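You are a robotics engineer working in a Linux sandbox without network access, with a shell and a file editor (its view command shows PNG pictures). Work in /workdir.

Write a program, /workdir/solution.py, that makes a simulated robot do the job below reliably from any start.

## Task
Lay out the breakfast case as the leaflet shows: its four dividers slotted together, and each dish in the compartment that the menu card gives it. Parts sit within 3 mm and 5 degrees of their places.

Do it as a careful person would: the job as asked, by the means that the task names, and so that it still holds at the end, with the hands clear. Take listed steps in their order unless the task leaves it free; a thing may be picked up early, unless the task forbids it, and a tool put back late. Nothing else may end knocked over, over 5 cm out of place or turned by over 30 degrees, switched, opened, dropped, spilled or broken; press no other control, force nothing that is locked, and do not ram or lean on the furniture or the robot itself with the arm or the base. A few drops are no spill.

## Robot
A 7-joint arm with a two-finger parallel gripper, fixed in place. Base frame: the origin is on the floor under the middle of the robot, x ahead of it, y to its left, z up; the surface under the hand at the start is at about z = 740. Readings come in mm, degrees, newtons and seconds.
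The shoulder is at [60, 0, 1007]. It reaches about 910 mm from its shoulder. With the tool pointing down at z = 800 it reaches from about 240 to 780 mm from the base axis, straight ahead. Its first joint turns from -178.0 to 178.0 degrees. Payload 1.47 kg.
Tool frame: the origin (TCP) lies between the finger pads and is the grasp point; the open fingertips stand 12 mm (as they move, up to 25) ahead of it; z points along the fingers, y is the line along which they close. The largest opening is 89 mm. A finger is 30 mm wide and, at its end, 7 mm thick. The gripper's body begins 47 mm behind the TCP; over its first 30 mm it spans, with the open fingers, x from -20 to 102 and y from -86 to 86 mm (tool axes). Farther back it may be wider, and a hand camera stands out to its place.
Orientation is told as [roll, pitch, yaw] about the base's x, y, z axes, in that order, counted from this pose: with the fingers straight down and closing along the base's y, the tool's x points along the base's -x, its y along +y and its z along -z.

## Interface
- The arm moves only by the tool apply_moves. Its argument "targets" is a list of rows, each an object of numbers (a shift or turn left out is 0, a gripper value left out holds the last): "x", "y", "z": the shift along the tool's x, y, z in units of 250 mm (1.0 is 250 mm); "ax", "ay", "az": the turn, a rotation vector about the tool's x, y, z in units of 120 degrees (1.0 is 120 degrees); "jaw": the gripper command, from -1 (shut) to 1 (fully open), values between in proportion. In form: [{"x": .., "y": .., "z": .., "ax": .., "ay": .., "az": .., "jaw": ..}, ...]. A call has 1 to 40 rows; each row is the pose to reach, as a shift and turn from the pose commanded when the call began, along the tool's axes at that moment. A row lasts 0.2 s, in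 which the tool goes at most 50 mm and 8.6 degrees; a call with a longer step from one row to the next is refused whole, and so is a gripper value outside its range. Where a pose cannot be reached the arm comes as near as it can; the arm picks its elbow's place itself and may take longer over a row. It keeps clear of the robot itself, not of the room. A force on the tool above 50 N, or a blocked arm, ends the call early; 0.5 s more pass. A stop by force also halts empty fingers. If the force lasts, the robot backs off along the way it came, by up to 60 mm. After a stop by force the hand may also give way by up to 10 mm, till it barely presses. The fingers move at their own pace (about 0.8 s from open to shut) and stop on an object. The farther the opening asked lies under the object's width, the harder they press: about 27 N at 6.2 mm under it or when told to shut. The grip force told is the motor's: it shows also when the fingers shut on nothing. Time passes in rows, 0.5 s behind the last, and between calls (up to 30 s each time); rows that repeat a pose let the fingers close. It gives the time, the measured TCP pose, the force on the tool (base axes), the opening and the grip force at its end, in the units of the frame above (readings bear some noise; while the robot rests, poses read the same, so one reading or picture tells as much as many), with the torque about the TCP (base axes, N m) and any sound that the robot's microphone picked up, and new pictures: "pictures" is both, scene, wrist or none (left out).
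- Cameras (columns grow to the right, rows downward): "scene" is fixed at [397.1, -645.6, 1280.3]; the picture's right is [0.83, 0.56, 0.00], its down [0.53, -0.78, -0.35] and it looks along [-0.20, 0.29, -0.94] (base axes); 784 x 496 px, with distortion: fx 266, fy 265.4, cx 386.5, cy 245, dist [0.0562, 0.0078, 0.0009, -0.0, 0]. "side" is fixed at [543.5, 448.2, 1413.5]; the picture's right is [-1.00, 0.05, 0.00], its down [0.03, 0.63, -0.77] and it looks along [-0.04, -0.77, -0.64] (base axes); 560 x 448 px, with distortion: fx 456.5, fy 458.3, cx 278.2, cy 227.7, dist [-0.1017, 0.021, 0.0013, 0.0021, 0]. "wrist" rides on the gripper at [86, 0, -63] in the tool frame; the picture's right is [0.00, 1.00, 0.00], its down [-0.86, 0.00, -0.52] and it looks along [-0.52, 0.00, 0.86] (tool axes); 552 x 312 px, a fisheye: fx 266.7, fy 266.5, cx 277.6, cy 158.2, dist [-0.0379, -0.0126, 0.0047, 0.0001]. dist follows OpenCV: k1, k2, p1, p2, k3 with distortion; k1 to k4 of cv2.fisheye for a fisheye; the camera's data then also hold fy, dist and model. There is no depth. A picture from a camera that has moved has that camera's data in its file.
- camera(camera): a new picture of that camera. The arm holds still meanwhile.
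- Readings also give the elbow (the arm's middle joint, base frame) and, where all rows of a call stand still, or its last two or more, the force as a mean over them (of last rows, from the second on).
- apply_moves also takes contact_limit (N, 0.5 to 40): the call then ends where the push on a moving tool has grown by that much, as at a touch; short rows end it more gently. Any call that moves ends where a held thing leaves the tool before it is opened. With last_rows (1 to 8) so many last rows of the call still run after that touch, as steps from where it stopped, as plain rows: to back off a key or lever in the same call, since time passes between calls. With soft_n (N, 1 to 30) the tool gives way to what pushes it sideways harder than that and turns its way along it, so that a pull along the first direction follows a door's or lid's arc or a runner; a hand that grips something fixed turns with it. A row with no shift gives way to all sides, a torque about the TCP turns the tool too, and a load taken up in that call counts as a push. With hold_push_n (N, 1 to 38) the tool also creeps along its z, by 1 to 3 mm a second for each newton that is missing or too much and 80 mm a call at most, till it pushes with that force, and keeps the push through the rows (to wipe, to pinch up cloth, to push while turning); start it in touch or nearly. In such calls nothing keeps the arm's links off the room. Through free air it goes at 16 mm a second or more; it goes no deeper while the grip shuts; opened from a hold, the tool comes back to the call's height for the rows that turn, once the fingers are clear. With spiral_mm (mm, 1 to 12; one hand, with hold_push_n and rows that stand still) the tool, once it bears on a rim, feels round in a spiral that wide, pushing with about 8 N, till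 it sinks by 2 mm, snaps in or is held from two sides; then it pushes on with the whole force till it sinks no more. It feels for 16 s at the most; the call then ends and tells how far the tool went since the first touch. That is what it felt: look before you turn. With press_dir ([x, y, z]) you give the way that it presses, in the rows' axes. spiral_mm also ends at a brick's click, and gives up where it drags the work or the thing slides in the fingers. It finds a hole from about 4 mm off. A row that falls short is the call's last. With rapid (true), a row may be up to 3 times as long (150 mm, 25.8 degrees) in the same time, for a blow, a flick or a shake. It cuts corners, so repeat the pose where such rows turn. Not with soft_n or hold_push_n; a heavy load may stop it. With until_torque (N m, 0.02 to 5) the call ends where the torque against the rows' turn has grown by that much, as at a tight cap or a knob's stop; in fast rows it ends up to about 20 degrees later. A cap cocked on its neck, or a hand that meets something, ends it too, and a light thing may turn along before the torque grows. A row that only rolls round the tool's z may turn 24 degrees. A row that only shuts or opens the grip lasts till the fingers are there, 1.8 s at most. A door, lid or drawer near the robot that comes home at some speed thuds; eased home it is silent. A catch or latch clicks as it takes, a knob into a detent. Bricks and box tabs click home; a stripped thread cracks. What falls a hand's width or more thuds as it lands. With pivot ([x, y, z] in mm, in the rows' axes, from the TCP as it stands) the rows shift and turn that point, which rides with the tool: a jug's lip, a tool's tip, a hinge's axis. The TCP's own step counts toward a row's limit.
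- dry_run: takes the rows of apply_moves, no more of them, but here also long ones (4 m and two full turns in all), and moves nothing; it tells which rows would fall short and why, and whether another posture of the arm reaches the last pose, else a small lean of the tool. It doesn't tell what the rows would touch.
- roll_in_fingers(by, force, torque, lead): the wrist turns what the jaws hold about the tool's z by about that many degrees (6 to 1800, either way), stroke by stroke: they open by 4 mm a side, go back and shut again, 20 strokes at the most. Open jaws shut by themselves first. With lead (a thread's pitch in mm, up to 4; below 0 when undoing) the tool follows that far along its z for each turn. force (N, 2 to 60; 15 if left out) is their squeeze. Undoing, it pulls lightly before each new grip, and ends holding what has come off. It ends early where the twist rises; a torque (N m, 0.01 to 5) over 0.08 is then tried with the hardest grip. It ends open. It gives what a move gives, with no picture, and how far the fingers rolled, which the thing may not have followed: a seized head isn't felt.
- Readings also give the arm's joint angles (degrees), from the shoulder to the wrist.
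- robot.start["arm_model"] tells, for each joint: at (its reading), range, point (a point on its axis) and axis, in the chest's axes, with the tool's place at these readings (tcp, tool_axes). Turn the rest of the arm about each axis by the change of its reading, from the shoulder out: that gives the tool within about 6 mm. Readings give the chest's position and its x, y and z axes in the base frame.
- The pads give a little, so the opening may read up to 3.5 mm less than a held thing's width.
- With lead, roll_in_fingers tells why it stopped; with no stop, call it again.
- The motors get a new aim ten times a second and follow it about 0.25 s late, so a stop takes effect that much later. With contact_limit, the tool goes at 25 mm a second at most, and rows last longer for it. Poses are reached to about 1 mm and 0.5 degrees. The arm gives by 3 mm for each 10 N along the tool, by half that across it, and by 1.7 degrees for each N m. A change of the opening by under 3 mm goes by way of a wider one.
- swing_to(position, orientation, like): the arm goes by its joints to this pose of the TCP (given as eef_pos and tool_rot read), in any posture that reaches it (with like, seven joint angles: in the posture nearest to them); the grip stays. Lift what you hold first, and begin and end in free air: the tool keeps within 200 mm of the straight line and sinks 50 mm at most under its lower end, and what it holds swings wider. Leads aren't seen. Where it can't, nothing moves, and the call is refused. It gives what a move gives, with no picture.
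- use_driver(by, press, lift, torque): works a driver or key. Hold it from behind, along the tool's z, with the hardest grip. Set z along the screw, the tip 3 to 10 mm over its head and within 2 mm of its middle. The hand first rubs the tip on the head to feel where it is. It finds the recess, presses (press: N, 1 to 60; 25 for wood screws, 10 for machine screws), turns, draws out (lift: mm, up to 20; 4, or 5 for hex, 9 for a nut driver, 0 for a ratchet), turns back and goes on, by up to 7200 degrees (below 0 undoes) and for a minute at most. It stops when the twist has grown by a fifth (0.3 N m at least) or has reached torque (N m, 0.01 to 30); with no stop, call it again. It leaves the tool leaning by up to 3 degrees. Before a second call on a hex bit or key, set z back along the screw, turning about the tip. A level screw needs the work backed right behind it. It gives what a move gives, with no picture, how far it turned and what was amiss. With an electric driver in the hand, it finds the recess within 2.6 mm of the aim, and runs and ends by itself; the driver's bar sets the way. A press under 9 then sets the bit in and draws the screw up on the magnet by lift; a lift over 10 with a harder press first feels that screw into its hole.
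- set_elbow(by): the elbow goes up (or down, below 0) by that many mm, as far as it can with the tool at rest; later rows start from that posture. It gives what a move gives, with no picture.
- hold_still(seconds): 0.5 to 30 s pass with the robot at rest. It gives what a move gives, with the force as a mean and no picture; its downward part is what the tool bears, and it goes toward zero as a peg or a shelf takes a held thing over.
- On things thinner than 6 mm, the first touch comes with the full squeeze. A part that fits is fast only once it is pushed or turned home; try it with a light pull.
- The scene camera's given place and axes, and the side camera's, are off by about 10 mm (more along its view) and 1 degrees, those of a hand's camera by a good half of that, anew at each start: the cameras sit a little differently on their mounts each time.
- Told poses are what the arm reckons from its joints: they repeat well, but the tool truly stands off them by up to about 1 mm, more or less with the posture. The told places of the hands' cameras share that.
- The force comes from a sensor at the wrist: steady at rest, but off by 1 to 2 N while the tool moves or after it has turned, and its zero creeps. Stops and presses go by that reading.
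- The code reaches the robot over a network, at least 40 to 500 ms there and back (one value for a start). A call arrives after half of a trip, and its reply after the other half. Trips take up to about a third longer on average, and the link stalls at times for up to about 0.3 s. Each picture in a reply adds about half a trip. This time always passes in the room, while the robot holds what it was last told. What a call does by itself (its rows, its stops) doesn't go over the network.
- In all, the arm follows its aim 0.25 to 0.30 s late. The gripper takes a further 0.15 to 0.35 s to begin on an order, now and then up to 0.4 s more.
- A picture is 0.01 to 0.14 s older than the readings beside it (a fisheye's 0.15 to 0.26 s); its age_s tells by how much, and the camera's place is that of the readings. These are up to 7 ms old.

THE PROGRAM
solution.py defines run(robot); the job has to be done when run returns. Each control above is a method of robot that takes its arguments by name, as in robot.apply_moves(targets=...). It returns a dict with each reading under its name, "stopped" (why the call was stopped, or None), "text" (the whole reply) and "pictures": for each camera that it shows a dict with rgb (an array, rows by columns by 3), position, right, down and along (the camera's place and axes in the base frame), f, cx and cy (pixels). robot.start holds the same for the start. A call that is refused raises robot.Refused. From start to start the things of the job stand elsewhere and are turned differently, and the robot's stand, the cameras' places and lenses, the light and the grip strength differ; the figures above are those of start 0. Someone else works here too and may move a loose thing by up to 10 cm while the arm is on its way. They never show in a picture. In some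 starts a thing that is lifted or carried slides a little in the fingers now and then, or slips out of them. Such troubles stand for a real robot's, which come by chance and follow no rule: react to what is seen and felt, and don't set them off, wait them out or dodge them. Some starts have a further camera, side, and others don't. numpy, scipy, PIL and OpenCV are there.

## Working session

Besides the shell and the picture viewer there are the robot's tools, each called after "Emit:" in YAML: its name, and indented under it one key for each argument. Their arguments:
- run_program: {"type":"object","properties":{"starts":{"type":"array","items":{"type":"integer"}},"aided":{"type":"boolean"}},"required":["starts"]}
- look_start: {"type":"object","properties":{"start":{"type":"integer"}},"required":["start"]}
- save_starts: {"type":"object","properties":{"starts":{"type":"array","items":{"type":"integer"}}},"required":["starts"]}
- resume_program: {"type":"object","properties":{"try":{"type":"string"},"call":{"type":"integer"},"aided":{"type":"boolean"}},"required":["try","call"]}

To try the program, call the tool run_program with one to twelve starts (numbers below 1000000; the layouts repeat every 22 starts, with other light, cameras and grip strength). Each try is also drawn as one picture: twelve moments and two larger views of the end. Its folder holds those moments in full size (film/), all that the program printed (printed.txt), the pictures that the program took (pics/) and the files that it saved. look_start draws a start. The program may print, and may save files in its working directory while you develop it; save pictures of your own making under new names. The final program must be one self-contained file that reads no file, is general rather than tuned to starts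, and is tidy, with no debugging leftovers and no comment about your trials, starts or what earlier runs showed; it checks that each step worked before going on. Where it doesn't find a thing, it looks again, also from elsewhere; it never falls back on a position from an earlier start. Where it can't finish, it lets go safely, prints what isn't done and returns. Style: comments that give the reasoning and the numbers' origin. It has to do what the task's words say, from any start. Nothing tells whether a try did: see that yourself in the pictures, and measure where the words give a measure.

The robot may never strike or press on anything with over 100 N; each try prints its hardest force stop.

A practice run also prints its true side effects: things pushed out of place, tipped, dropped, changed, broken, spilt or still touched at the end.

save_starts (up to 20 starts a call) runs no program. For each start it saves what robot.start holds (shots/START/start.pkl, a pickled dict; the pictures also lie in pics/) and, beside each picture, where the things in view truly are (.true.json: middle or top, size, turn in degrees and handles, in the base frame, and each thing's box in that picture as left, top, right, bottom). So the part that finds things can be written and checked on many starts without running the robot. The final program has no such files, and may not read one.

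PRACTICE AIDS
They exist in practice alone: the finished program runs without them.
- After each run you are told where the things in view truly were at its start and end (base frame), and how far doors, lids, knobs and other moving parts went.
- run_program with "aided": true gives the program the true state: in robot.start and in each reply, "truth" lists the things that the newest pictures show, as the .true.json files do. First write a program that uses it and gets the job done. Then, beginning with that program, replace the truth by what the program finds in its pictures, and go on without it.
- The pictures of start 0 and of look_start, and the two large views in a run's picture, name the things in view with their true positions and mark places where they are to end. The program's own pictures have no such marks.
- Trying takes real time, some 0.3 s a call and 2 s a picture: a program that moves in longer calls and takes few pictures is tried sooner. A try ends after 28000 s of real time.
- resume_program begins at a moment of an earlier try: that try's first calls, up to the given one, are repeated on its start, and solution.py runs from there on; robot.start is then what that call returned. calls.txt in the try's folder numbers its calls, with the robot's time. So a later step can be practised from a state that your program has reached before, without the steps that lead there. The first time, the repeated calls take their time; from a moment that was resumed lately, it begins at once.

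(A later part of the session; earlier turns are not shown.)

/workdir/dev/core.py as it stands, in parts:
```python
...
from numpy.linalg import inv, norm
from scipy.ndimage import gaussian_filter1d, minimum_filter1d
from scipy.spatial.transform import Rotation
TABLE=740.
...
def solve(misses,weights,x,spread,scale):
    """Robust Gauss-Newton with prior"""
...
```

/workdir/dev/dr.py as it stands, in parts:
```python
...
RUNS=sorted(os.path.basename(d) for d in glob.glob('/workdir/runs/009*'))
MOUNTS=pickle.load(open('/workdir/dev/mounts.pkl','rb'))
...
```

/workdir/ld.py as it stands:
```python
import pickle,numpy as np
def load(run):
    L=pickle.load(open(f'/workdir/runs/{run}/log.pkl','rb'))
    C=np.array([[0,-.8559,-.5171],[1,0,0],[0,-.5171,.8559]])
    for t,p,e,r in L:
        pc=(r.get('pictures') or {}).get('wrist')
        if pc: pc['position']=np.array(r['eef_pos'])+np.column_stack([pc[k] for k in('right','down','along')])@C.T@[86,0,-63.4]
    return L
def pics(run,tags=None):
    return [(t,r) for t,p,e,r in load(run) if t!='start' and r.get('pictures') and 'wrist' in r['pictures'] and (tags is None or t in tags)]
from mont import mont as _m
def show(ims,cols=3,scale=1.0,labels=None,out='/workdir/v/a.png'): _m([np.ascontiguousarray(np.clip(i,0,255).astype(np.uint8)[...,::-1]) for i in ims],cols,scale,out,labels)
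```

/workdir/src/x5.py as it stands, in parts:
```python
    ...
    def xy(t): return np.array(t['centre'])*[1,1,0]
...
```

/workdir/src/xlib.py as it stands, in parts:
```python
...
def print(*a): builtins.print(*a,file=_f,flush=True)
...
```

View /workdir/v/a.png

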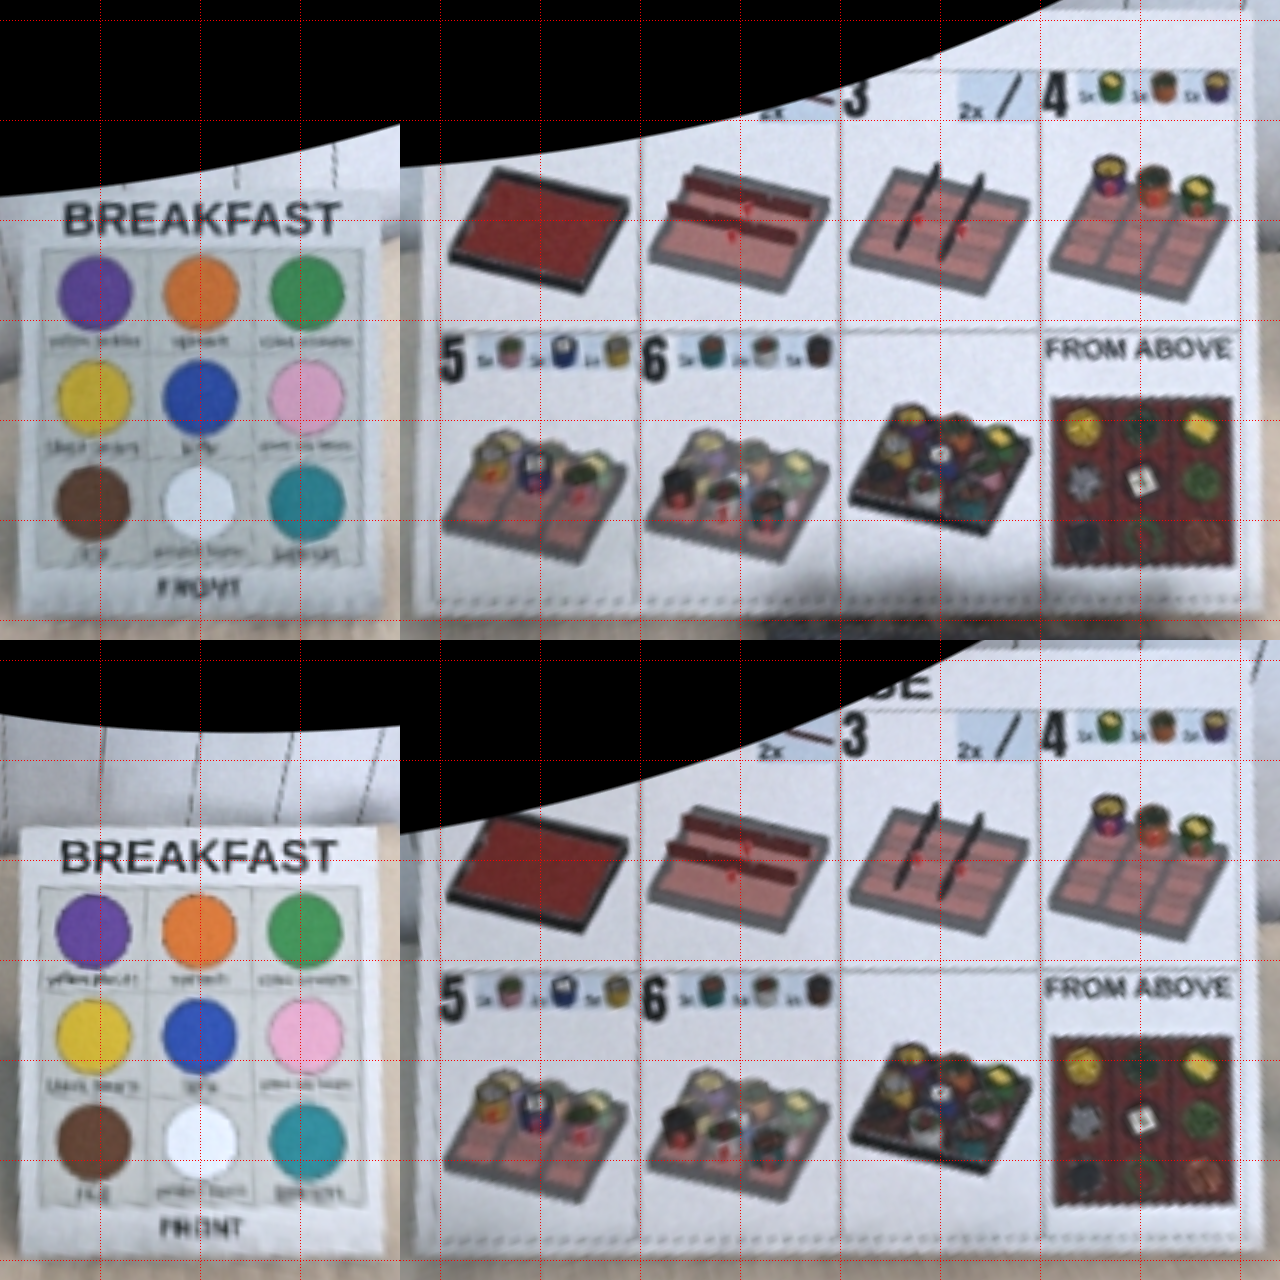

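```bash
cd /workdir && mkdir -p prog && cat > prog/a_head.py <<'E'
"""Lays out the breakfast case: long dividers, short dividers, then the dishes row by row.

Everything is found with the wrist camera, whose mount is first calibrated on the case. Each
part is looked at just before it is gripped, measured in the hand, lowered to a touch and
checked in its place. Lengths are in mm, angles in degrees, forces in N; a pose is a 4 x 4
matrix in the base frame.
"""
import itertools
from collections import namedtuple

import cv2
import numpy as np
from numpy.linalg import inv, norm
from scipy.optimize import differential_evolution, linear_sum_assignment
from scipy.spatial.transform import Rotation

# ---------------------------------------------------------------------------------------------
# The kit, as measured on its parts. A part's frame lies at its middle, z up, x along its length.

TABLE = 740.0
CASE = np.array([222.0, 204.0, 30.0])
WALL = 6.0
FLOOR = 8.0                       # the case's floor, and the holder's slots, above the table
CELL = np.array([72.0, 66.0])     # from one compartment to the next
HOLDER = np.array([120.0, 200.0, 16.0])
SLOTS = ((-78, "red"), (-26, "red"), (26, "black"), (78, "black"))     # along the holder's y
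DIVIDER = {"red": np.array([209.0, 6.0, 26.0]), "black": np.array([190.0, 6.0, 26.0])}
DISH = np.array([52.0, 52.0, 45.0])
BORE = 23.3                       # inner radius of a dish's rim
FOOD = {"purple": "yellow", "orange": "green", "green": "yellow",      # the colour in each dish
        "yellow": "black", "blue": "white", "pink": "green",
        "brown": "white", "white": "red", "teal": "orange"}
BOARD_SLOPE = 62                  # the leaflet and the menu card lean back on struts
LEAFLET = (420, 305)              # width, and length up the slope
CARD = (180, 216)


class Trouble(Exception):
    """A step did not work."""


# ---------------------------------------------------------------------------------------------
# Geometry. The helpers take single poses and stacks of poses alike.

UP = np.array([0.0, 0.0, 1.0])


def unit(v):
    return v / np.maximum(norm(v, axis=-1, keepdims=True), 1e-9)


def wrap(angle):
    return (angle + 180) % 360 - 180


def heading(v):
    return np.degrees(np.arctan2(v[1], v[0]))


def between(a, b):
    return np.degrees(np.arccos(np.clip(unit(a) @ unit(b), -1, 1)))


def grid(*axes):
    return np.array(list(itertools.product(*axes)), float)


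def circle(radius, z, count):
    angle = np.linspace(0, 2 * np.pi, count, endpoint=False)
    return np.column_stack([radius * np.cos(angle), radius * np.sin(angle), np.full(count, z)])


def frame(origin, axes=np.eye(3)):
    pose = np.zeros(np.broadcast_shapes(np.shape(origin)[:-1], axes.shape[:-2]) + (4, 4))
    pose[..., :3, :3], pose[..., :3, 3], pose[..., 3, 3] = axes, origin, 1
    return pose


def shift(x=0.0, y=0.0, z=0.0):
    return frame([x, y, z])


def turn(x=0.0, y=0.0, z=0.0):
    """The pose of a rotation vector."""
    return frame(np.zeros(3), cv2.Rodrigues(np.radians([x, y, z]))[0])


def stepped(pose, step):
    """The pose after a shift and a turn (six numbers) in its own frame."""
    return pose @ frame(step[..., :3], Rotation.from_rotvec(np.radians(step[..., 3:])).as_matrix())


def place(pose):
    return pose[..., :3, 3]


def apart(a, b):
    return norm(place(a) - place(b), axis=-1)


def apply(pose, points):
    return points @ np.swapaxes(pose[..., :3, :3], -1, -2) + place(pose)[..., None, :]


def standing(xy, yaw, size, base=TABLE):
    """The pose of a thing of this size that stands upright."""
    return shift(*xy[:2], base + size[2] / 2) @ turn(z=yaw)


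# ---------------------------------------------------------------------------------------------
# The robot's shape, from its description.

SHOULDER = np.array([60.0, 0.0, 1007.0])
DOWN = turn(y=180)                # the tool's pose at zero roll, pitch and yaw
CAMERA = shift(86, 0, -63.4) @ turn(y=-31.14) @ turn(z=90)             # in the tool's frame
WIDEST = 89.0


def azimuth(pose):
    return heading(place(pose) - SHOULDER)


def fingertip(opening):
    """How far the tips stand ahead of the TCP: the links swing them back as they open."""
    return np.interp(opening, [0, 24, 44, 70, WIDEST], [24.5, 25, 23.7, 19, 12])


def finger_blocks(opening):
    """The corners of each finger's plate, of the rib on its back and of its link."""
    pad, tip = opening / 2, fingertip(opening)
    plate = grid([-15, 15], [pad, pad + 7], [tip, tip - 31])
    rib = grid([-7, 7], [pad, pad + 14], [tip - 6, tip - 60])
    link = np.vstack([grid([-15, 15], [pad + 2, pad + 20], [tip - 32, tip - 80]),
                      grid([-15, 15], [pad + 50], [tip - 62, tip - 90])])
    return [block * [1, side, 1] for side in (-1, 1) for block in (plate, rib, link)]


E
cat > prog/b_see.py <<'E'
# ---------------------------------------------------------------------------------------------
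# Seeing. A thing is described by probes (points that should show a colour), which find it, and
# by edges (dark on their inner side), which fix its pose to a fraction of a pixel.

# Hue, its tolerance, least saturation, least and most brightness: measured on the parts in
# pictures that are scaled to make the table white. The glaze pales much where it mirrors.
HUES = {"red": (0, 11, .35, .25, .95), "orange": (19, 9, .35, .6, 2), "brown": (20, 14, .14, .2, .62),
        "wood": (33, 9, .17, .55, 1.2), "yellow": (47, 9, .35, .5, 2), "green": (115, 28, .2, .2, 2),
        "teal": (184, 18, .22, .2, 2), "blue": (226, 14, .28, .2, 2), "purple": (266, 18, .2, .2, 2),
        "pink": (335, 17, .14, .6, 2)}

Probe = namedtuple("Probe", "colour points normals", defaults=[UP])
Edges = namedtuple("Edges", "points tangents normals")


def ramp(value, zero, one):
    return np.clip((value - zero) / (one - zero), 0, 1)


class View:
    """One wrist picture. Its maps hold NaN where the fingers or the lens's rim hide the room."""

    def __init__(self, picture, tool, opening, mount):
        self.picture, self.tool, self.opening = picture, tool, opening
        self.camera = tool @ mount
        rgb = picture["rgb"].astype(np.float32)
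        clear = np.zeros(rgb.shape[:2], np.uint8)
        cv2.circle(clear, (round(picture["cx"]), round(picture["cy"])), rgb.shape[1] // 2 - 4, 1, -1)
        for block in finger_blocks(opening):
            corners = self.pixels(apply(inv(mount), block)).round().astype(np.int32)
            cv2.fillConvexPoly(clear, cv2.convexHull(corners), 0)
        clear = cv2.erode(clear, np.ones((5, 5), np.uint8)) > 0
        self.veil = np.where(clear, 0, np.nan).astype(np.float32)
        # The table fills most of the pale pixels: it gives the exposure and the colour cast.
        shown = rgb[clear][::7]
        rgb /= np.median(shown[shown.min(1) >= .7 * np.percentile(shown.min(1), 92)], 0) + 1e-3
        rgb = cv2.GaussianBlur(rgb, (0, 0), .7)
        self.hsv = cv2.cvtColor(rgb, cv2.COLOR_RGB2HSV)
        self.grey = rgb.mean(2) + self.veil
        self.maps = {}

    def pixels(self, points):
        """Where points in the camera's frame show (OpenCV's fisheye model)."""
        lens = self.picture
        x, y, z = np.moveaxis(points, -1, 0).astype(np.float32, order="C")
        off_axis = np.sqrt(x * x + y * y) + 1e-6
        angle = np.minimum(np.arctan2(off_axis, z), 1.5)
        scale = angle * np.polyval(np.float32([*lens["dist"][::-1], 1]), angle * angle) / off_axis
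        return np.stack([x * scale * float(lens["f"]) + float(lens["cx"]),
                         y * scale * float(lens["fy"]) + float(lens["cy"])], -1)

    def shows(self, colour):
        """How well each pixel fits a colour, from 0 to 1."""
        if colour not in self.maps:
            hue, saturation, value = cv2.split(self.hsv)
            if colour.startswith("not "):
                fit = 1 - self.shows(colour[4:])
            elif colour == "black":
                fit = ramp(value, .6, .36) * ramp(saturation * value, .16, .08)
            elif colour == "white":
                fit = ramp(value, .5, .8) * ramp(saturation, .2, .1)
            elif colour == "pale":                                # table or paper, also in shade
                fit = ramp(value, .42, .7) * ramp(saturation, .26, .16)
            else:
                middle, tolerance, vivid, darkest, lightest = HUES[colour]
                fit = (np.exp(-.5 * (wrap(hue - middle) / tolerance) ** 2)
                       * ramp(saturation, .4 * vivid, vivid)
                       * ramp(value, .6 * darkest, darkest) * ramp(value, 1.3 * lightest, lightest))
            self.maps[colour] = fit + self.veil
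        return self.maps[colour]

    def colour_at(self, poses, probe):
        """The fit at each point of a probe, for poses in the camera's frame; NaN if unseen."""
        fit = sample(self.shows(probe.colour), self.pixels(apply(poses, probe.points)))
        return np.where(facing(poses, probe), fit, np.nan)

    def contrast_at(self, poses, edges, gap):
        """How much lighter it is gap pixels outside each edge point than inside, from -1 to 1."""
        at = self.pixels(apply(poses, edges.points))
        along = unit(self.pixels(apply(poses, edges.points + edges.tangents)) - at)
        out = along[..., ::-1] * np.float32([-gap, gap])
        step = sample(self.grey, at + out) - sample(self.grey, at - out)
        # Strong steps are damped, so that a highlight cannot outvote a long, faint edge.
        return np.where(facing(poses, edges), step / (abs(step) + .3), np.nan)


def sample(image, pixels):
    return cv2.remap(image, pixels, None, cv2.INTER_LINEAR, borderValue=np.nan)


def facing(poses, patch):
    """Which points of a probe or of edges lie on a surface that is turned to the camera."""
    normals = np.broadcast_to(patch.normals, patch.points.shape)
    return place(inv(poses)) @ normals.T > np.sum(normals * patch.points, 1)


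def likeness(views, poses, probes):
    """From 0 to 1, how well things at these poses would explain the views.

    Near views count most. It is a geometric mean over the probes, as all of them have to fit.
    """
    local = [inv(view.camera) @ poses for view in views]
    weights = [(400 / np.maximum(norm(place(seen), axis=1), 100)) ** 4 for seen in local]
    logs = []
    for probe in probes:
        fits = [view.colour_at(seen, probe) for view, seen in zip(views, local)]
        total = sum(weight * np.nansum(fit, 1) for weight, fit in zip(weights, fits))
        count = sum(weight * np.isfinite(fit).sum(1) for weight, fit in zip(weights, fits))
        logs.append(np.log(.02 + total / (count + .01 * len(probe.points))))
    return np.exp(np.mean(logs, 0))


def sharpness(views, poses, edges, gap):
    return sum(np.nansum(view.contrast_at(inv(view.camera) @ poses, edges, gap), 1) for view in views)


def best_step(score, limits, rounds=40):
    """The step within plus or minus limits with the highest score. Zero limits stay fixed."""
    limits = np.array(limits, float)
    spread = np.diag(limits)[limits > 0]
    found = differential_evolution(
        lambda x: -score(x.T @ spread), [(-1, 1)] * len(spread), strategy="randtobest1bin",
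        maxiter=rounds, popsize=14, tol=1e-4, mutation=(.4, .9), recombination=.9, seed=0,
        polish=False, x0=np.zeros(len(spread)), updating="deferred", vectorized=True)
    return found.x @ spread


def search(views, seeds, probes, limits, tries=3):
    """The likeliest pose around the best few seeds, and its likeness."""
    scores = np.concatenate([likeness(views, batch, probes)
                             for batch in np.array_split(seeds, len(seeds) // 2000 + 1)])
    found = []
    while len(found) < tries and scores.max() > 0:
        seed = seeds[scores.argmax()]
        scores[apart(seeds, seed) < 2 * max(limits[:3])] = 0
        step = best_step(lambda steps: likeness(views, stepped(seed, steps), probes), limits, 25)
        found.append(stepped(seed, step))
    scores = likeness(views, np.array(found), probes)
    return found[scores.argmax()], scores.max()


def sharpen(views, pose, edges, limits):
    """The pose nearby whose edges lie best on those in the views: first broadly, then finely."""
    for gap, share in ((2.5, 1), (1.2, .3)):
        step = best_step(lambda steps: sharpness(views, stepped(pose, steps), edges, gap),
                         share * np.array(limits))
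        pose = stepped(pose, step)
    return pose


def seeds_around(middle, radius, spacing, z, yaws=(0,)):
    """Upright poses on a grid over a disc."""
    steps = np.arange(-(radius // spacing), radius // spacing + 1) * spacing
    spots = grid(steps, steps, [0])
    spots = spots[norm(spots, axis=1) <= radius] + [*middle[:2], z]
    return np.concatenate([frame(spots) @ turn(z=yaw) for yaw in yaws])


# ---------------------------------------------------------------------------------------------
# What the things look like.

def rectangle(length, width, z, spacing):
    """The edges of a level rectangle, counter-clockwise as seen from above."""
    corners = np.array([[1, 1, 0], [-1, 1, 0], [-1, -1, 0], [1, -1, 0]]) * [length / 2, width / 2, 0]
    points, tangents = [], []
    for start, end in zip(corners, np.roll(corners, -1, 0)):
        count = max(4, round(norm(end - start) / spacing))
        points += list(np.linspace(start, end, count + 2)[1:-1] + z * UP)
        tangents += [unit(end - start)] * count
    return Edges(np.array(points), np.array(tangents), np.tile(UP, (len(points), 1)))


def joined(*parts):
    return Edges(*map(np.vstack, zip(*parts)))


def box_edges(size, spacing):
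    """The edges of all six faces. Where two visible faces meet they cancel: the outline remains."""
    faces = []
    for face in (turn(), turn(x=180), turn(x=90), turn(x=-90), turn(y=90), turn(y=-90)):
        length, width, height = abs(size @ face[:3, :3])
        faces.append([apply(face, part) for part in rectangle(length, width, height / 2, spacing)])
    return joined(*faces)


def case_rim(inset, spacing):
    return rectangle(CASE[0] - 2 * inset, CASE[1] - 2 * inset, CASE[2] / 2, spacing)


def on_board(colour, points):
    """A probe on a leaning board, whose frame lies at the middle of its foot with x to the right."""
    slope = turn(x=BOARD_SLOPE)
    return Probe(colour, apply(slope, points), slope[:3, 2])


def around(middles, offsets):
    return (middles[:, None] + offsets).reshape(-1, 3)


# The glossy rim is lighter than the wall inside it and darker than the table outside it.
CASE_EDGES = joined(case_rim(0, 7), case_rim(WALL, 7))
CASE_PROBES = [Probe("not pale", case_rim(5, 35).points), Probe("pale", case_rim(-8, 35).points),
               Probe("black", case_rim(3, 35).points),
               Probe("red", grid([-85, -36, 36, 85], [-75, -33, 33, 75], [FLOOR]))]

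# The inside of a dish is in shade, so its rim stands out whatever its colour.
DISH_EDGES = Edges(circle(BORE, DISH[2] / 2, 72), np.cross(UP, circle(1, 0, 72)), UP)

DISCS = grid([163.5, 111, 58.5], [-53, 0, 53], [0])[:, [1, 0, 2]]      # 37 wide, back row first
CARD_PROBES = [on_board("not pale", around(DISCS[row:row + 3], circle(14, 0, 6))) for row in (0, 3, 6)]
CARD_PROBES += [on_board("pale", around(DISCS, circle(25, 0, 6)))]
PANELS = grid([-150, -50, 50, 150], [66, 193], [0])                    # the leaflet's eight drawings
LEAFLET_PROBES = [on_board("not pale", around(PANELS[column:column + 2], grid([-33, 0, 33], [-12, 12], [0])))
                  for column in (0, 2, 4, 6)]
LEAFLET_PROBES += [on_board("pale", around(PANELS, grid([-51, 51], [0], [0]))),
                   on_board("pale", around(PANELS, grid([-25, 25], [-46, 50], [0])))]


def dish_probes(colour):
    top, outward = DISH[2] / 2, circle(1, 0, 12)
    return [Probe(colour, np.vstack([circle(24.7, top, 12), circle(25, 10, 12), circle(24, -5, 12)]),
                  np.vstack([np.tile(UP, (12, 1)), outward - .2 * UP, outward - .2 * UP])),
            Probe(FOOD[colour], np.vstack([circle(11, top - 1, 8), circle(4, top - 1, 3)])),
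            Probe("not pale", circle(21.5, top, 12)),
            Probe("not " + FOOD[colour] if FOOD[colour] != "white" else "not " + colour,
                  circle(32, top, 12), .3 * UP - outward)]


def holder_probes(filled):
    """The holder with dividers in the slots of these numbers."""
    top = HOLDER[2] / 2
    probes = [Probe("wood", grid([-52, -20, 20, 52], [-92, -52, 0, 52, 92], [top])),
              Probe("white", np.vstack([grid([-72, 72], [-52, 0, 52], [-top]),
                                        grid([-40, 0, 40], [-125, 125], [-top]))),
              Probe("not pale", grid([-50, -20, 20, 50], [y for y, _ in SLOTS], [top]))]
    for y, colour in (SLOTS[slot] for slot in filled):
        length, _, height = DIVIDER[colour]
        probes.append(Probe(colour, grid(np.linspace(-.47, .47, 10) * length, [y], [height - 4])))
    return probes


def read_menu(views, card):
    """The colours of the card's nine discs, back row first and from left to right."""
    colours = list(FOOD)
    fits = [[likeness(views, card[None], [on_board(colour, disc + circle(10, 0, 8))])[0]
             for colour in colours] for disc in DISCS]
    discs, chosen = linear_sum_assignment(np.log(fits), maximize=True)
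    return [colours[k] for k in chosen], np.array(fits)[discs, chosen].min()


def calibrate(views, case):
    """The camera's true mount and the case's pose, from views of the case with the hand turned.

    An error of the mount turns with the hand while the case stays, which tells the two apart.
    """
    def unpack(steps):
        level = np.zeros(steps.shape[:-1] + (6,))
        level[..., [0, 1, 5]] = steps[..., 6:]
        # Turning about a point at the working distance keeps shifts and turns independent.
        return stepped(mount @ shift(z=200), steps[..., :6]) @ shift(z=-200), stepped(case, level)

    def score(steps):
        mounts, cases = unpack(steps)
        return sum(np.nansum(view.contrast_at(inv(view.tool @ mounts) @ cases, edges, gap), 1)
                   for view in views)

    mount = CAMERA
    limits = np.array([16, 16, 24, 2, 2, 2, 20, 20, 4])    # three times the mount's told error
    for edges, gap, share in ((case_rim(0, 14), 14, 1), (case_rim(0, 14), 6, .5),
                              (CASE_EDGES, 2.5, .3), (CASE_EDGES, 1.5, .1)):
        mount, case = unpack(best_step(score, share * limits))
    return mount, case


E
cat > dev/u.py <<'E'
import sys,glob,os,time; sys.path[:0]=['/workdir','/workdir/dev']
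exec(''.join(open(f).read() for f in sorted(glob.glob('/workdir/prog/[a-y]_*.py'))))
from dr import *
def mk(r,mount=CAMERA):
    pc=r['pictures']['wrist']
    ax=Rotation.from_matrix(np.column_stack([pc[k] for k in('right','down','along')])).as_matrix()
    return View(pc,frame(r['eef_pos'],ax@CAMERA[:3,:3].T),r['gripper_width'],mount)
def tp(o): return shift(*o['centre'])@turn(z=o['yaw'])
def wpx(v,pose,pts): return v.pixels(apply(inv(v.camera)@pose,pts))
def d6(a,b):
    d=inv(a)@b; return np.r_[place(d),Rotation.from_matrix(d[:3,:3]).as_rotvec(degrees=True)]
E
cat > dev/s1.py <<'E'
from u import *
print(CAMERA.round(4)); out={}
for R in RUNS:
    S=[mk(r) for t,r in pics(R,['survey'])]; P=pics(R,['case']); V=[mk(r) for t,r in P]
    t0=time.time()
    case,q=search(S,seeds_around([350,-100],620,20,755,range(0,180,15)),CASE_PROBES,[15,15,0,0,0,10]); t1=time.time()
    T=tp([o for o in P[0][1]['truth'] if 'case' in o['name']][0])
    m,c=calibrate(V,case); out[R]=(m,c)
    print(R[-2:],round(q,2),d6(T,case)[[0,1,5]].round(1),d6(T,c)[[0,1,5]].round(1),'vs LS',d6(CAMERA@MOUNTS[R][0]@shift(z=110),m@shift(z=110)).round(2),round(t1-t0,1),round(time.time()-t1,1))
pickle.dump(out,open('/workdir/dev/cal.pkl','wb'))
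E
cd dev && python3 s1.py
```

```text
Traceback (most recent call last):
  File "/workdir/dev/s1.py", line 1, in <module>
    from u import *
  File "/workdir/dev/u.py", line 2, in <module>
    exec(''.join(open(f).read() for f in sorted(glob.glob('/workdir/prog/[a-y]_*.py'))))
    ~~~~^^^^^^^^^^^^^^^^^^^^^^^^^^^^^^^^^^^^^^^^^^^^^^^^^^^^^^^^^^^^^^^^^^^^^^^^^^^^^^^^
  File "<string>", line 371
    grid([-40, 0, 40], [-125, 125], [-top]))),
                                           ^
SyntaxError: closing parenthesis ')' does not match opening parenthesis '[' on line 370
```

```bash
cd /workdir && sed -i 's/\[-125, 125\], \[-top\]))),/[-125, 125], [-top])])),/' prog/b_see.py && cd dev && python3 s1.py
```

```text
[[  0.      -0.8559  -0.5171  86.    ]
 [  1.       0.       0.       0.    ]
 [  0.      -0.5171   0.8559 -63.4   ]
 [  0.       0.       0.       1.    ]]
44 0.87 [  -4.9    1.2 -179.3] [  -0.6   -0.6 -179.8] vs LS [-0.93  0.96  0.61  0.29  0.24  0.51] 0.8 1.6
45 0.84 [ 4.9  0.  -0.2] [0.1 0.1 1.4] vs LS [-1.68  6.4   4.3   1.14  0.98 -1.6 ] 0.9 1.6
47 0.89 [   0.6    1.2 -179.8] [  -0.1   -0.4 -179.5] vs LS [ 0.21  0.86  0.35  0.11  0.09 -0.92] 0.8 1.7
50 0.89 [  -0.6   -1.1 -179.3] [  -0.4   -0.1 -179.9] vs LS [ 1.15  6.58  4.29  1.14 -0.44  0.11] 0.8 1.7
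52 0.87 [-7.4 -7.5 -0.5] [-0.7  1.7  2.3] vs LS [-1.33  6.13  4.09  1.1   0.98 -1.78] 0.9 1.7
53 0.85 [   0.2    1.8 -179.5] [  -0.1   -0.4 -179.5] vs LS [ 2.2   5.81  4.1   0.81 -0.47 -0.92] 0.8 1.8
54 0.87 [  1.9  -2.3 179.6] [ -0.2  -0.8 179. ] vs LS [ 2.59  2.02  1.29  0.24 -0.87  0.19] 0.8 1.7
58 0.79 [0.6 3.2 0.2] [-1.2  0.  -0.7] vs LS [-3.17 -0.93  0.52 -0.55  0.86  0.72] 0.9 1.7
59 0.87 [   0.6    2.3 -179.8] [  -0.1   -0.5 -179.1] vs LS [-1.43  6.91  4.48  1.26  0.65 -0.7 ] 0.9 1.7
62 0.76 [ -13.6   -6.1 -179.1] [   0.3   -0.4 -179.9] vs LS [-0.05  5.74  4.09  0.92 -0.04  0.21] 0.8 1.7
63 0.75 [ -7.4   1.9 179.9] [  -0.1    0.4 -179.7] vs LS [-1.66 -1.52  0.52 -0.82  0.57  0.04] 0.9 1.8
65 0.88 [0.  8.4 0. ] [-0.2  0.2 -0.9] vs LS [ 2.9   0.93  0.59  0.1  -1.15  0.77] 0.8 1.7
```

```bash
cd /workdir && cat > ed.py <<'E'
def sub(f,a,b,n=1):
    f='/workdir/prog/'+f; s=open(f).read(); assert s.count(a)>=1,('missing',a[:60]); assert n!=1 or s.count(a)==1,('many',a[:60]); open(f,'w').write(s.replace(a,b))
def span(f,a,b,new):
    """replace from the start of a up to (not including) b"""
    f='/workdir/prog/'+f; s=open(f).read(); i=s.index(a); j=s.index(b,i+len(a)) if b else len(s); open(f,'w').write(s[:i]+new+s[j:])
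E
python3 - <<'E'
from ed import *
f='b_see.py'
sub(f,'Edges = namedtuple("Edges", "points tangents normals")','''# An edge counts where its face is turned to the camera and the face beyond it is not.
Edges = namedtuple("Edges", "points tangents normals beyond")''')
span(f,'    def contrast_at','def sample','''    def match(self, pose, edges, reach):
        """For each visible edge point, the best step from dark to light within reach pixels.

        Gives the points, the pixels of the steps, the outward directions there and weights.
        """
        shown = facing(pose, edges.points, edges.normals) & ~facing(pose, edges.points, edges.beyond)
        at = self.pixels(apply(pose, edges.points))
        along = unit(self.pixels(apply(pose, edges.points + edges.tangents)) - at)
        out = along[:, ::-1] * np.float32([-1, 1])
        blur = max(1.2, reach / 1.5)                              # in samples, two to the pixel
        pad = round(3 * blur)
        offsets = np.arange(-2 * reach - pad, 2 * reach + pad + 1, dtype=np.float32) / 2
        lines = at[:, None] + offsets[:, None] * out[:, None]
        strips = np.mean([sample(self.grey, lines + k * along[:, None]) for k in (-1.5, 0, 1.5)], 0)
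        shown &= np.isfinite(strips[:, len(offsets) // 2 - 4:][:, :9]).all(1)
        steps = gaussian_filter1d(strips[shown], blur, order=1, truncate=3)[:, pad:-pad] * 2.5 * blur
        before, middle, after, offsets = steps[:, :-2], steps[:, 1:-1], steps[:, 2:], offsets[pad + 1:-pad - 1]
        peaks = np.where((middle > before) & (middle > after), middle, 0) * (1 - .3 * (offsets / reach) ** 2)
        refined = np.nan_to_num(offsets + np.clip((after - before) / (8 * middle - 4 * (before + after) + 1e-9), -.25, .25))
        offset = np.take_along_axis(refined, peaks.argmax(1)[:, None], 1)
        return edges.points[shown], at[shown] + offset * out[shown], out[shown], ramp(peaks.max(1), .02, .12)


''')
sub(f,'np.where(facing(poses, probe), fit','np.where(facing(poses, probe.points, probe.normals), fit')
span(f,'def facing','def likeness','''def facing(poses, points, normals):
    """Which points lie on a surface that is turned to the camera, for poses in its frame."""
    normals = np.broadcast_to(normals, points.shape)
    return place(inv(poses)) @ normals.T > np.sum(normals * points, 1)


''')
span(f,'def sharpness','def search','')
span(f,'def search','def seeds_around','''def search(views, seeds, probes, limits, tries=3):
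    """The likeliest pose within limits (three shifts, three turns) of the best few seeds.

    Gives its likeness too.
    """
    scores = np.concatenate([likeness(views, batch, probes)
                             for batch in np.array_split(seeds, len(seeds) // 2000 + 1)])
    span = np.diag(limits)[np.flatnonzero(limits)]
    found = []
    while len(found) < tries and scores.max() > 0:
        seed = seeds[scores.argmax()]
        scores[apart(seeds, seed) < 2 * max(limits[:3])] = 0
        best = differential_evolution(
            lambda x: -likeness(views, stepped(seed, x.T @ span), probes), [(-1, 1)] * len(span),
            maxiter=20, seed=0, polish=False, x0=np.zeros(len(span)), updating="deferred", vectorized=True)
        found.append((stepped(seed, best.x @ span), -best.fun))
    return max(found, key=lambda pair: pair[1])


def adjust(views, seen_from, edges, spread, reaches, x=None):
    """Robust least squares: the numbers x that lay the edges on those in the views.

    seen_from(view, x) is the thing's pose in that view's camera; spread is how far from zero each
    number is expected (0 holds it). Also gives the share of the edge points that agree.
    """
    def misses(x):
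        return np.concatenate([np.sum((view.pixels(apply(seen_from(view, x), points)) - found) * out, 1)
                               for view, (points, found, out, _) in zip(views, matches)])

    free = np.flatnonzero(spread)
    prior = 1 / np.array(spread, float)[free] ** 2
    x = np.zeros(len(spread)) if x is None else x.copy()
    for reach in reaches:
        matches = [view.match(seen_from(view, x), edges, reach) for view in views]
        trust = np.concatenate([match[3] for match in matches])
        miss = misses(x)
        slopes = np.column_stack([(misses(x + .1 * axis) - miss) / .1 for axis in np.eye(len(x))[free]])
        step = np.zeros(len(free))
        for scale in (reach / 1.5, reach / 3, reach / 3, reach / 3):
            weighted = slopes.T * trust / (1 + ((miss + slopes @ step) / scale) ** 2)
            step = -np.linalg.solve(weighted @ slopes + np.diag(prior), weighted @ miss + prior * x[free])
        x[free] += step
    return x, np.sum(trust * (abs(miss + slopes @ step) < 1.2)) / max(len(trust), 25)


def fit(views, pose, edges, spread, reaches=(6, 4, 3, 2)):
    """The pose nearby that fits the edges in the views, and the share of them that agree."""
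    x, agreement = adjust(views, lambda view, x: inv(view.camera) @ stepped(pose, x), edges, spread, reaches)
    return stepped(pose, x), agreement


''')
sub(f,'    return Edges(np.array(points), np.array(tangents), np.tile(UP, (len(points), 1)))','    return level_edges(np.array(points), np.array(tangents))')
sub(f,'def rectangle','''def level_edges(points, tangents):
    normals = np.tile(UP, (len(points), 1))
    return Edges(points, tangents, normals, -normals)


def rectangle''')
span(f,'def box_edges','def case_rim','''def box_edges(size, spacing):
    """The outline of a box from any side."""
    faces = []
    for face in (turn(), turn(x=180), turn(x=90), turn(x=-90), turn(y=90), turn(y=-90)):
        length, width, height = abs(size @ face[:3, :3])
        edges = rectangle(length, width, height / 2, spacing)
        faces.append([apply(face, part) for part in edges._replace(beyond=np.cross(edges.tangents, UP))])
    return joined(*faces)


''')
sub(f,'Edges(circle(BORE, DISH[2] / 2, 72), np.cross(UP, circle(1, 0, 72)), UP)','level_edges(circle(BORE, DISH[2] / 2, 72), np.cross(UP, circle(1, 0, 72)))')
span(f,'    def unpack(steps)',None,'''    def seen_from(view, x):
        return inv(view.tool @ stepped(CAMERA, x[:6])) @ stepped(case, x[6:])

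    spread = [8, 8, 12, 1, 1, 1, 20, 20, 0, 0, 0, 5]              # twice the mount's told error
    # The outer edge goes first: from far off the two edges of the rim cannot be told apart.
    x, _ = adjust(views, seen_from, case_rim(0, 5), spread, (24, 16, 10, 6, 4))
    x, agreement = adjust(views, seen_from, CASE_EDGES, spread, (3, 2, 2), x)
    return stepped(CAMERA, x[:6]), stepped(case, x[6:]), agreement


''')
sub(f,'joined(case_rim(0, 7), case_rim(WALL, 7))','joined(case_rim(0, 5), case_rim(WALL, 5))')
sub('a_head.py','from scipy.optimize','from scipy.ndimage import gaussian_filter1d\nfrom scipy.optimize')
E
cd dev && sed -i 's/m,c=calibrate(V,case); out/m,c,ag=calibrate(V,case); m2,c2,_=calibrate([V[0],V[1],V[-1],V[-2]],case); out/; s/round(t1-t0,1),/round(ag,2),d6(m@shift(z=110),m2@shift(z=110)).round(1),/; s/print(CAMERA.round(4)); //; s/d6(T,case)\[\[0,1,5\]\].round(1),//' s1.py && python3 s1.py
```

```text
44 0.87 [  -0.5   -0.3 -179.4] vs LS [-0.89  0.23 -0.17  0.03  0.3   0.03] 0.71 [ 0.3  0.1  0.1  0.1 -0.1  0.1] 0.2
45 0.84 [ 0.4 -0.   0.2] vs LS [-0.69  0.52  0.01  0.12  0.39 -0.61] 0.71 [ 0.2 -0.1  0.1 -0.  -0.  -0.1] 0.2
47 0.89 [ -0.   -0.  179.5] vs LS [-0.29  0.08 -0.06  0.02  0.05  0.23] 0.75 [-0.   0.2 -0.1  0.1  0.   0. ] 0.2
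50 0.89 [  -0.2   -0.  -179.8] vs LS [ 0.24  0.83  0.54  0.14 -0.1   0.18] 0.71 [ 1.1 -0.3  0.1 -0.1 -0.4 -0.2] 0.2
52 0.87 [-0.5  1.6  0.5] vs LS [-0.09 -0.02  0.01 -0.1   0.11 -0.36] 0.7 [-0.2 -0.1  0.1 -0.1  0.1 -0. ] 0.2
53 0.85 [  -0.2   -0.2 -180. ] vs LS [ 0.5   0.3   0.17  0.06 -0.16 -0.11] 0.61 [-0.3 -0.1  0.2 -0.1  0.1 -0. ] 0.2
54 0.87 [ -0.3  -0.4 179.5] vs LS [-0.23  1.71  0.94  0.34  0.02  0.05] 0.68 [-0.6 -0.1  0.  -0.   0.3 -0.1] 0.2
58 0.78 [-0.8 -0.2 -0.3] vs LS [ 0.24 -0.11 -0.04 -0.05 -0.06 -0.13] 0.67 [ 1.2 -5.3  7.1 -1.7 -0.2  0.1] 0.2
59 0.87 [   0.1   -0.4 -180. ] vs LS [-0.6   0.94  0.4   0.18  0.17  0.03] 0.71 [ 0.3  0.  -0.   0.  -0.1  0. ] 0.2
62 0.76 [   0.5   -0.2 -179.3] vs LS [-0.9  -0.51 -0.09 -0.1   0.33 -0.45] 0.68 [ 0.1  0.2 -0.1  0.1 -0.1  0. ] 0.2
63 0.75 [  -0.5    0.5 -179.9] vs LS [-0.61  0.32 -0.02  0.04  0.19  0.02] 0.7 [-0.  -0.1  0.1  0.   0.  -0.2] 0.2
65 0.88 [ 0.1  0.2 -0.1] vs LS [ 0.49  0.27 -0.03  0.01 -0.23  0.32] 0.73 [-0.3  0.   0.   0.   0.1 -0.1] 0.2
```

```bash
cd /workdir/dev && sed -i 's/m,c,ag=calibrate(V,case);/m,c,ag=calibrate(V+S,case);/' s1.py && python3 s1.py >/dev/null; cat >> u.py <<'E'
CAL=pickle.load(open('/workdir/dev/cal.pkl','rb'))
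E
cat > s2.py <<'E'
from u import *
for R in RUNS:
    m,case=CAL[R]; P=pics(R,['survey','boards']); S=[mk(r,m) for t,r in P]
    T={o['name']:o for t,r in P for o in r['truth']}; out=[]; t0=time.time()
    for c in FOOD:
        seeds=seeds_around([350,-100],620,12,762.5)
        p,q=search(S[:4],seeds,dish_probes(c),[10,10,0,0,0,0]); tr=tp(T[c+' dish'])
        _,q2=search(S[:4],seeds[apart(seeds,tr)>50],dish_probes(c),[10,10,0,0,0,0])
        out.append('%s %.0f %.2f/%.2f'%(c[:3],apart(p,tr),q,q2))
    t1=time.time(); print(R[-2:],' '.join(out).replace('0.','.')); out=[]
    for n,pr,z,lim,sp in (('divider holder',holder_probes(range(4)),748,[14,14,0,0,0,10],14),('menu card',CARD_PROBES,740,[14,14,0,0,0,10],16),('leaflet',LEAFLET_PROBES,740,[20,20,0,0,0,10],20)):
        seeds=seeds_around([450,-50],650,sp,z,range(0,360,15))
        if n!='divider holder': seeds=seeds[np.sum(seeds[:,:3,1]*unit(place(seeds)*[1,1,0]),1)>.5]
        p,q=search(S,seeds,pr,lim); o=T[n]; tr=tp(o)
        if z==740: tr=tr@shift(0,-o['size'][1]/2,-o['size'][2]/2)
        out.append('%s %s %.2f'%(n[:4],d6(tr,p)[[0,1,5]].round(),q))
        if n=='menu card': menu=read_menu(S,p)
    print('    ',' '.join(out),menu[0]==list(FOOD),round(menu[1],2),round(t1-t0),round(time.time()-t1))
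E
python3 s2.py
```

```text
44 pur 1 .81/.37 ora 2 .93/.39 gre 1 .88/.37 yel 1 .90/.50 blu 1 .92/.48 pin 1 .82/.49 bro 844 .64/.64 whi 1 .77/.69 tea 1 .72/.54Traceback (most recent call last):
  File "/workdir/dev/s2.py", line 14, in <module>
    p,q=search(S,seeds,pr,lim); o=T[n]; tr=tp(o)
                                  ~^^^
KeyError: 'menu card'
```

```bash
cd /workdir/dev && sed -i "s/T={o\['name'\]:o for t,r in P for/T={o['name']:o for t,r in pics(R)[::-1] for/; s/^        seeds=seeds_around(\[450/        if n not in T: continue\n&/" s2.py && python3 s2.py
```

```text
44 pur 1 .81/.37 ora 2 .93/.39 gre 1 .88/.37 yel 1 .90/.50 blu 1 .92/.48 pin 1 .82/.49 bro 844 .64/.64 whi 1 .77/.69 tea 1 .72/.54
     divi [ 3. -1.  0.] 0.85 menu [-109.    0.   -0.] 0.67 leaf [5. 2. 2.] 0.78 False 0.02 3 10
45 pur 1 .80/.38 ora 1 .92/.39 gre 1 .90/.37 yel 1 .93/.50 blu 1 .87/.50 pin 1 .77/.46 bro 1 .80/.60 whi 2 .80/.73 tea 1 .70/.37
     divi [-1. -0.  0.] 0.85 menu [ 0. -0.  1.] 0.86 leaf [6. 2. 1.] 0.77 True 0.68 4 10
47 pur 1 .83/.38 ora 1 .92/.39 gre 1 .93/.37 yel 1 .93/.52 blu 1 .88/.47 pin 1 .81/.46 bro 1 .86/.63 whi 1 .88/.70 tea 1 .80/.39
     divi [ 0. -1.  0.] 0.88 menu [ 1. -0. -0.] 0.86 leaf [ 4.  6. -0.] 0.80 True 0.61 4 10
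50 pur 1 .80/.37 ora 2 .92/.39 gre 1 .91/.39 yel 1 .94/.55 blu 1 .95/.51 pin 1 .83/.45 bro 1 .78/.61 whi 1 .83/.73 tea 1 .84/.41
     divi [ 0. -1. -1.] 0.87 menu [-1.  0. -0.] 0.87 leaf [-7. -2.  0.] 0.77 True 0.65 3 10
52 pur 2 .87/.38 ora 2 .92/.39 gre 2 .87/.38 yel 2 .91/.55 blu 3 .90/.48 pin 2 .76/.46 bro 2 .75/.59 whi 2 .79/.72 tea 2 .86/.40
     divi [ 4. -2.  0.] 0.86 menu [-1. -1. -1.] 0.84 leaf [-6. -5. -0.] 0.77 True 0.41 3 11
53 pur 2 .71/.37 ora 1 .93/.39 gre 2 .85/.41 yel 1 .93/.49 blu 1 .94/.47 pin 1 .80/.47 bro 877 .60/.60 whi 1 .82/.61 tea 1 .79/.53
     divi [-6. -1. -0.] 0.81 menu [-782. -514.   61.] 0.68 leaf [5. 4. 1.] 0.75 False 0.02 4 11
54 pur 2 .80/.38 ora 2 .91/.39 gre 2 .89/.37 yel 2 .93/.55 blu 2 .91/.44 pin 2 .82/.46 bro 3 .76/.60 whi 4 .80/.71 tea 2 .70/.40
     divi [ 4. -1.  1.] 0.86 menu [ 0. -1.  0.] 0.87 leaf [6. 1. 2.] 0.80 True 0.51 4 10
58 pur 1 .84/.40 ora 2 .89/.39 gre 1 .91/.37 yel 2 .90/.55 blu 1 .88/.49 pin 1 .77/.47 bro 1 .78/.61 whi 1 .85/.69 tea 1 .79/.40
     divi [ 3.  1. -1.] 0.85 menu [1. 1. 0.] 0.87 leaf [6. 1. 2.] 0.79 True 0.4 4 11
59 pur 1 .83/.37 ora 1 .91/.39 gre 1 .86/.37 yel 1 .92/.49 blu 2 .91/.51 pin 1 .80/.48 bro 471 .61/.61 whi 2 .81/.66 tea 1 .70/.38
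     divi [-1. -1. -0.] 0.84 menu [-0. -1.  0.] 0.85 leaf [ 3.  4. -0.] 0.74 True 0.84 3 10
62 pur 1 .82/.37 ora 2 .87/.39 gre 1 .86/.37 yel 1 .91/.51 blu 1 .95/.48 pin 1 .83/.43 bro 639 .61/.61 whi 1 .83/.64 tea 1 .76/.50
     divi [ 3. -1. -0.] 0.85 menu [-188. -746.   97.] 0.66 leaf [6. 2. 2.] 0.74 False 0.02 4 10
63 pur 1 .77/.38 ora 1 .88/.39 gre 1 .88/.38 yel 1 .94/.53 blu 1 .90/.50 pin 2 .81/.47 bro 2 .80/.60 whi 3 .83/.65 tea 2 .77/.39
     divi [4. 0. 0.] 0.86 menu [ 192. -533. -110.] 0.66 leaf [3. 8. 0.] 0.80 False 0.02 3 10
65 pur 1 .88/.37 ora 1 .91/.39 gre 1 .85/.37 yel 1 .94/.51 blu 1 .93/.58 pin 1 .79/.46 bro 1 .83/.62 whi 1 .83/.76 tea 1 .79/.37
     divi [ 2. -1.  0.] 0.88 menu [ 337. -588.  -91.] 0.66 leaf [6. 1. 2.] 0.77 False 0.02 3 10
```

```bash
cd /workdir && python3 - <<'E'
from ed import *
f='b_see.py'
span(f,'CARD_PROBES = [on','PANELS','''CARD_PROBES = [on_board("vivid", around(DISCS[row:row + 3], circle(13, 0, 6))) for row in (0, 3, 6)]
CARD_PROBES += [on_board("white", around(DISCS[column::3], circle(26, 0, 6))) for column in range(3)]
''')
sub(f,'''            elif colour == "pale": ''','''            elif colour == "vivid":
                fit = ramp(saturation, .14, .28)
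            elif colour == "pale": ''')
span(f,'            Probe("not pale", circle(21.5','def holder_probes','''            Probe("not pale", circle(22, top, 12)),
            Probe("pale", circle(34, top, 12), .4 * UP - outward)]


''')
sub('a_head.py','def standing','''def gap(points, pose, size):
    """How far points are from a box, or from a dish; below zero inside."""
    local = abs(apply(inv(pose), points))
    if size is DISH:
        local[..., :2] = norm(local[..., :2], axis=-1, keepdims=True) * [1, 0]
    beyond = local - size / 2
    return norm(np.maximum(beyond, 0), axis=-1) + np.minimum(beyond.max(-1), 0)


def board_block(foot, width, length):
    """A leaning board with the room behind it, as a box."""
    return foot @ turn(x=BOARD_SLOPE) @ shift(0, length / 2, -150), np.array([width, length, 300.0])


def standing''')
E
cd dev; cat > s2.py <<'E'
from u import *
ims=[];lab=[]
def crop(S,p,l):
    v=min(S,key=lambda v:apart(v.camera,p)); c=wpx(v,p,np.zeros((1,3)))[0]
    ims.append(cv2.getRectSubPix(v.picture['rgb'],(70,70),(float(c[0]),float(c[1])))*1.3); lab.append(l)
for R in RUNS:
    m,case=CAL[R]; P=pics(R,['survey','boards']); S=[mk(r,m) for t,r in P]
    T={o['name']:o for t,r in pics(R)[::-1] for o in r['truth']}; out=[]; t0=time.time(); obs=[(case,CASE)]
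    free=lambda s,g: s[np.min([gap(place(s),*o) for o in obs],0)>g]
    for n,pr,z,lim,sp in (('leaflet',LEAFLET_PROBES,740,[20,20,0,0,0,10],24),('divider holder',holder_probes(range(4)),748,[14,14,0,0,0,10],18),('menu card',CARD_PROBES,740,[14,14,0,0,0,12],16)):
        seeds=free(seeds_around([450,-150],700,sp,z,range(0,360,15)),30)
        if n!='divider holder': seeds=seeds[np.sum(seeds[:,:3,1]*unit(place(seeds)*[1,1,0]),1)>.5]
        p,q=search(S,seeds,pr,lim,5); o=T[n]; tr=tp(o)
        if z==740: tr=tr@shift(0,-o['size'][1]/2,-o['size'][2]/2); obs.append(board_block(p,*(LEAFLET if n=='leaflet' else CARD)))
        else: obs.append((p,HOLDER))
        out.append('%s %s %.2f'%(n[:4],d6(tr,p)[[0,1,5]].round(),q))
        if n=='menu card': menu=read_menu(S,p)
    t1=time.time(); print(R[-2:],' '.join(out),menu[0]==list(FOOD),round(menu[1],2),round(t1-t0)); out=[]
    for c in FOOD:
        seeds=free(seeds_around([350,-100],620,12,762.5),15)
        p,q=search(S,seeds,dish_probes(c),[10,10,0,0,0,0]); tr=tp(T[c+' dish'])
        p2,q2=search(S,seeds[apart(seeds,tr)>50],dish_probes(c),[10,10,0,0,0,0])
        if q-q2<.15: crop(S,tr,R[-2:]+c+'%.2f'%q); crop(S,p2,'F%.2f'%q2)
        out.append('%s %.0f %.2f/%.2f'%(c[:3],apart(p,tr),q,q2))
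    print('   ',' '.join(out).replace('0.','.'))
show(ims,8,2.5,lab)
E
python3 s2.py
```

```text
44 leaf [4. 2. 2.] 0.78 divi [ 4. -1. -0.] 0.85 menu [2. 2. 1.] 0.89 True 0.65 8
    pur 1 .76/.37 ora 3 .88/.40 gre 1 .89/.37 yel 1 .90/.44 blu 1 .95/.40 pin 1 .78/.47 bro 902 .58/.58 whi 1 .75/.65 tea 1 .71/.35
45 leaf [5. 3. 1.] 0.77 divi [19. -0. -0.] 0.81 menu [ 1. -0.  0.] 0.89 True 0.68 9
    pur 1 .71/.37 ora 1 .89/.40 gre 2 .92/.36 yel 1 .93/.40 blu 1 .85/.39 pin 1 .74/.44 bro 1 .83/.55 whi 3 .75/.64 tea 1 .69/.29
47 leaf [ 3.  6. -1.] 0.80 divi [-4. -1.  0.] 0.88 menu [ 1.  1. -1.] 0.89 True 0.61 8
    pur 1 .87/.37 ora 1 .93/.37 gre 2 .95/.37 yel 1 .93/.38 blu 1 .88/.42 pin 1 .79/.45 bro 1 .87/.53 whi 1 .82/.62 tea 1 .78/.30
50 leaf [-5. -3.  1.] 0.77 divi [ 1. -1. -0.] 0.87 menu [-0.  1.  0.] 0.90 True 0.64 9
    pur 1 .80/.37 ora 2 .88/.37 gre 1 .93/.37 yel 1 .93/.43 blu 1 .95/.45 pin 1 .81/.43 bro 1 .84/.50 whi 1 .77/.59 tea 1 .84/.31
52 leaf [-6. -5. -0.] 0.77 divi [ 3. -2.  0.] 0.86 menu [-2.  1. -1.] 0.81 True 0.41 8
    pur 3 .83/.37 ora 3 .92/.34 gre 2 .90/.38 yel 2 .92/.45 blu 3 .88/.43 pin 3 .75/.46 bro 2 .81/.53 whi 2 .76/.63 tea 2 .83/.32
53 leaf [5. 2. 2.] 0.75 divi [ 3. -1.  0.] 0.83 menu [2. 2. 1.] 0.90 True 0.81 8
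    pur 2 .69/.37 ora 1 .89/.39 gre 2 .86/.36 yel 1 .95/.44 blu 1 .94/.40 pin 1 .76/.45 bro 899 .56/.56 whi 2 .77/.60 tea 1 .78/.36
54 leaf [ 6. -0.  2.] 0.80 divi [ 3. -1.  1.] 0.86 menu [-1. -0. -1.] 0.88 True 0.51 8
    pur 2 .77/.37 ora 2 .92/.41 gre 2 .89/.36 yel 2 .92/.42 blu 1 .90/.33 pin 2 .76/.46 bro 2 .78/.56 whi 1 .75/.65 tea 2 .69/.30
58 leaf [ 526. -617. -122.] 0.65 divi [ 0.  1. -0.] 0.85 menu [1. 2. 0.] 0.81 True 0.4 8
    pur 1 .77/.37 ora 2 .88/.42 gre 1 .91/.37 yel 2 .90/.40 blu 1 .87/.47 pin 1 .77/.47 bro 1 .84/.50 whi 2 .80/.63 tea 2 .78/.29
59 leaf [ 3.  4. -1.] 0.74 divi [ 1. -1. -0.] 0.84 menu [-0. -2.  0.] 0.91 True 0.84 9
    pur 1 .77/.37 ora 1 .88/.34 gre 1 .84/.36 yel 2 .92/.41 blu 3 .86/.45 pin 2 .75/.46 bro 2 .75/.52 whi 1 .78/.64 tea 1 .68/.28
62 leaf [6. 4. 2.] 0.74 divi [ 5. -1. -0.] 0.86 menu [ 0.  1. -1.] 0.81 True 0.38 8
    pur 2 .76/.37 ora 1 .91/.36 gre 1 .87/.37 yel 1 .93/.43 blu 1 .92/.44 pin 2 .80/.45 bro 1 .71/.55 whi 1 .79/.61 tea 1 .80/.32
63 leaf [7. 2. 2.] 0.79 divi [98.  6.  7.] 0.55 menu [ 1.  1. -1.] 0.87 True 0.58 8
    pur 1 .75/.37 ora 1 .87/.46 gre 1 .86/.37 yel 1 .93/.42 blu 1 .87/.44 pin 1 .75/.47 bro 1 .84/.52 whi 1 .80/.62 tea 1 .75/.29
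65 leaf [-4. -3.  1.] 0.78 divi [27. -0. -0.] 0.80 menu [0. 1. 0.] 0.87 True 0.54 9
    pur 1 .86/.37 ora 1 .92/.40 gre 1 .83/.37 yel 1 .93/.41 blu 1 .96/.35 pin 1 .77/.46 bro 1 .80/.49 whi 2 .80/.65 tea 1 .79/.29
```

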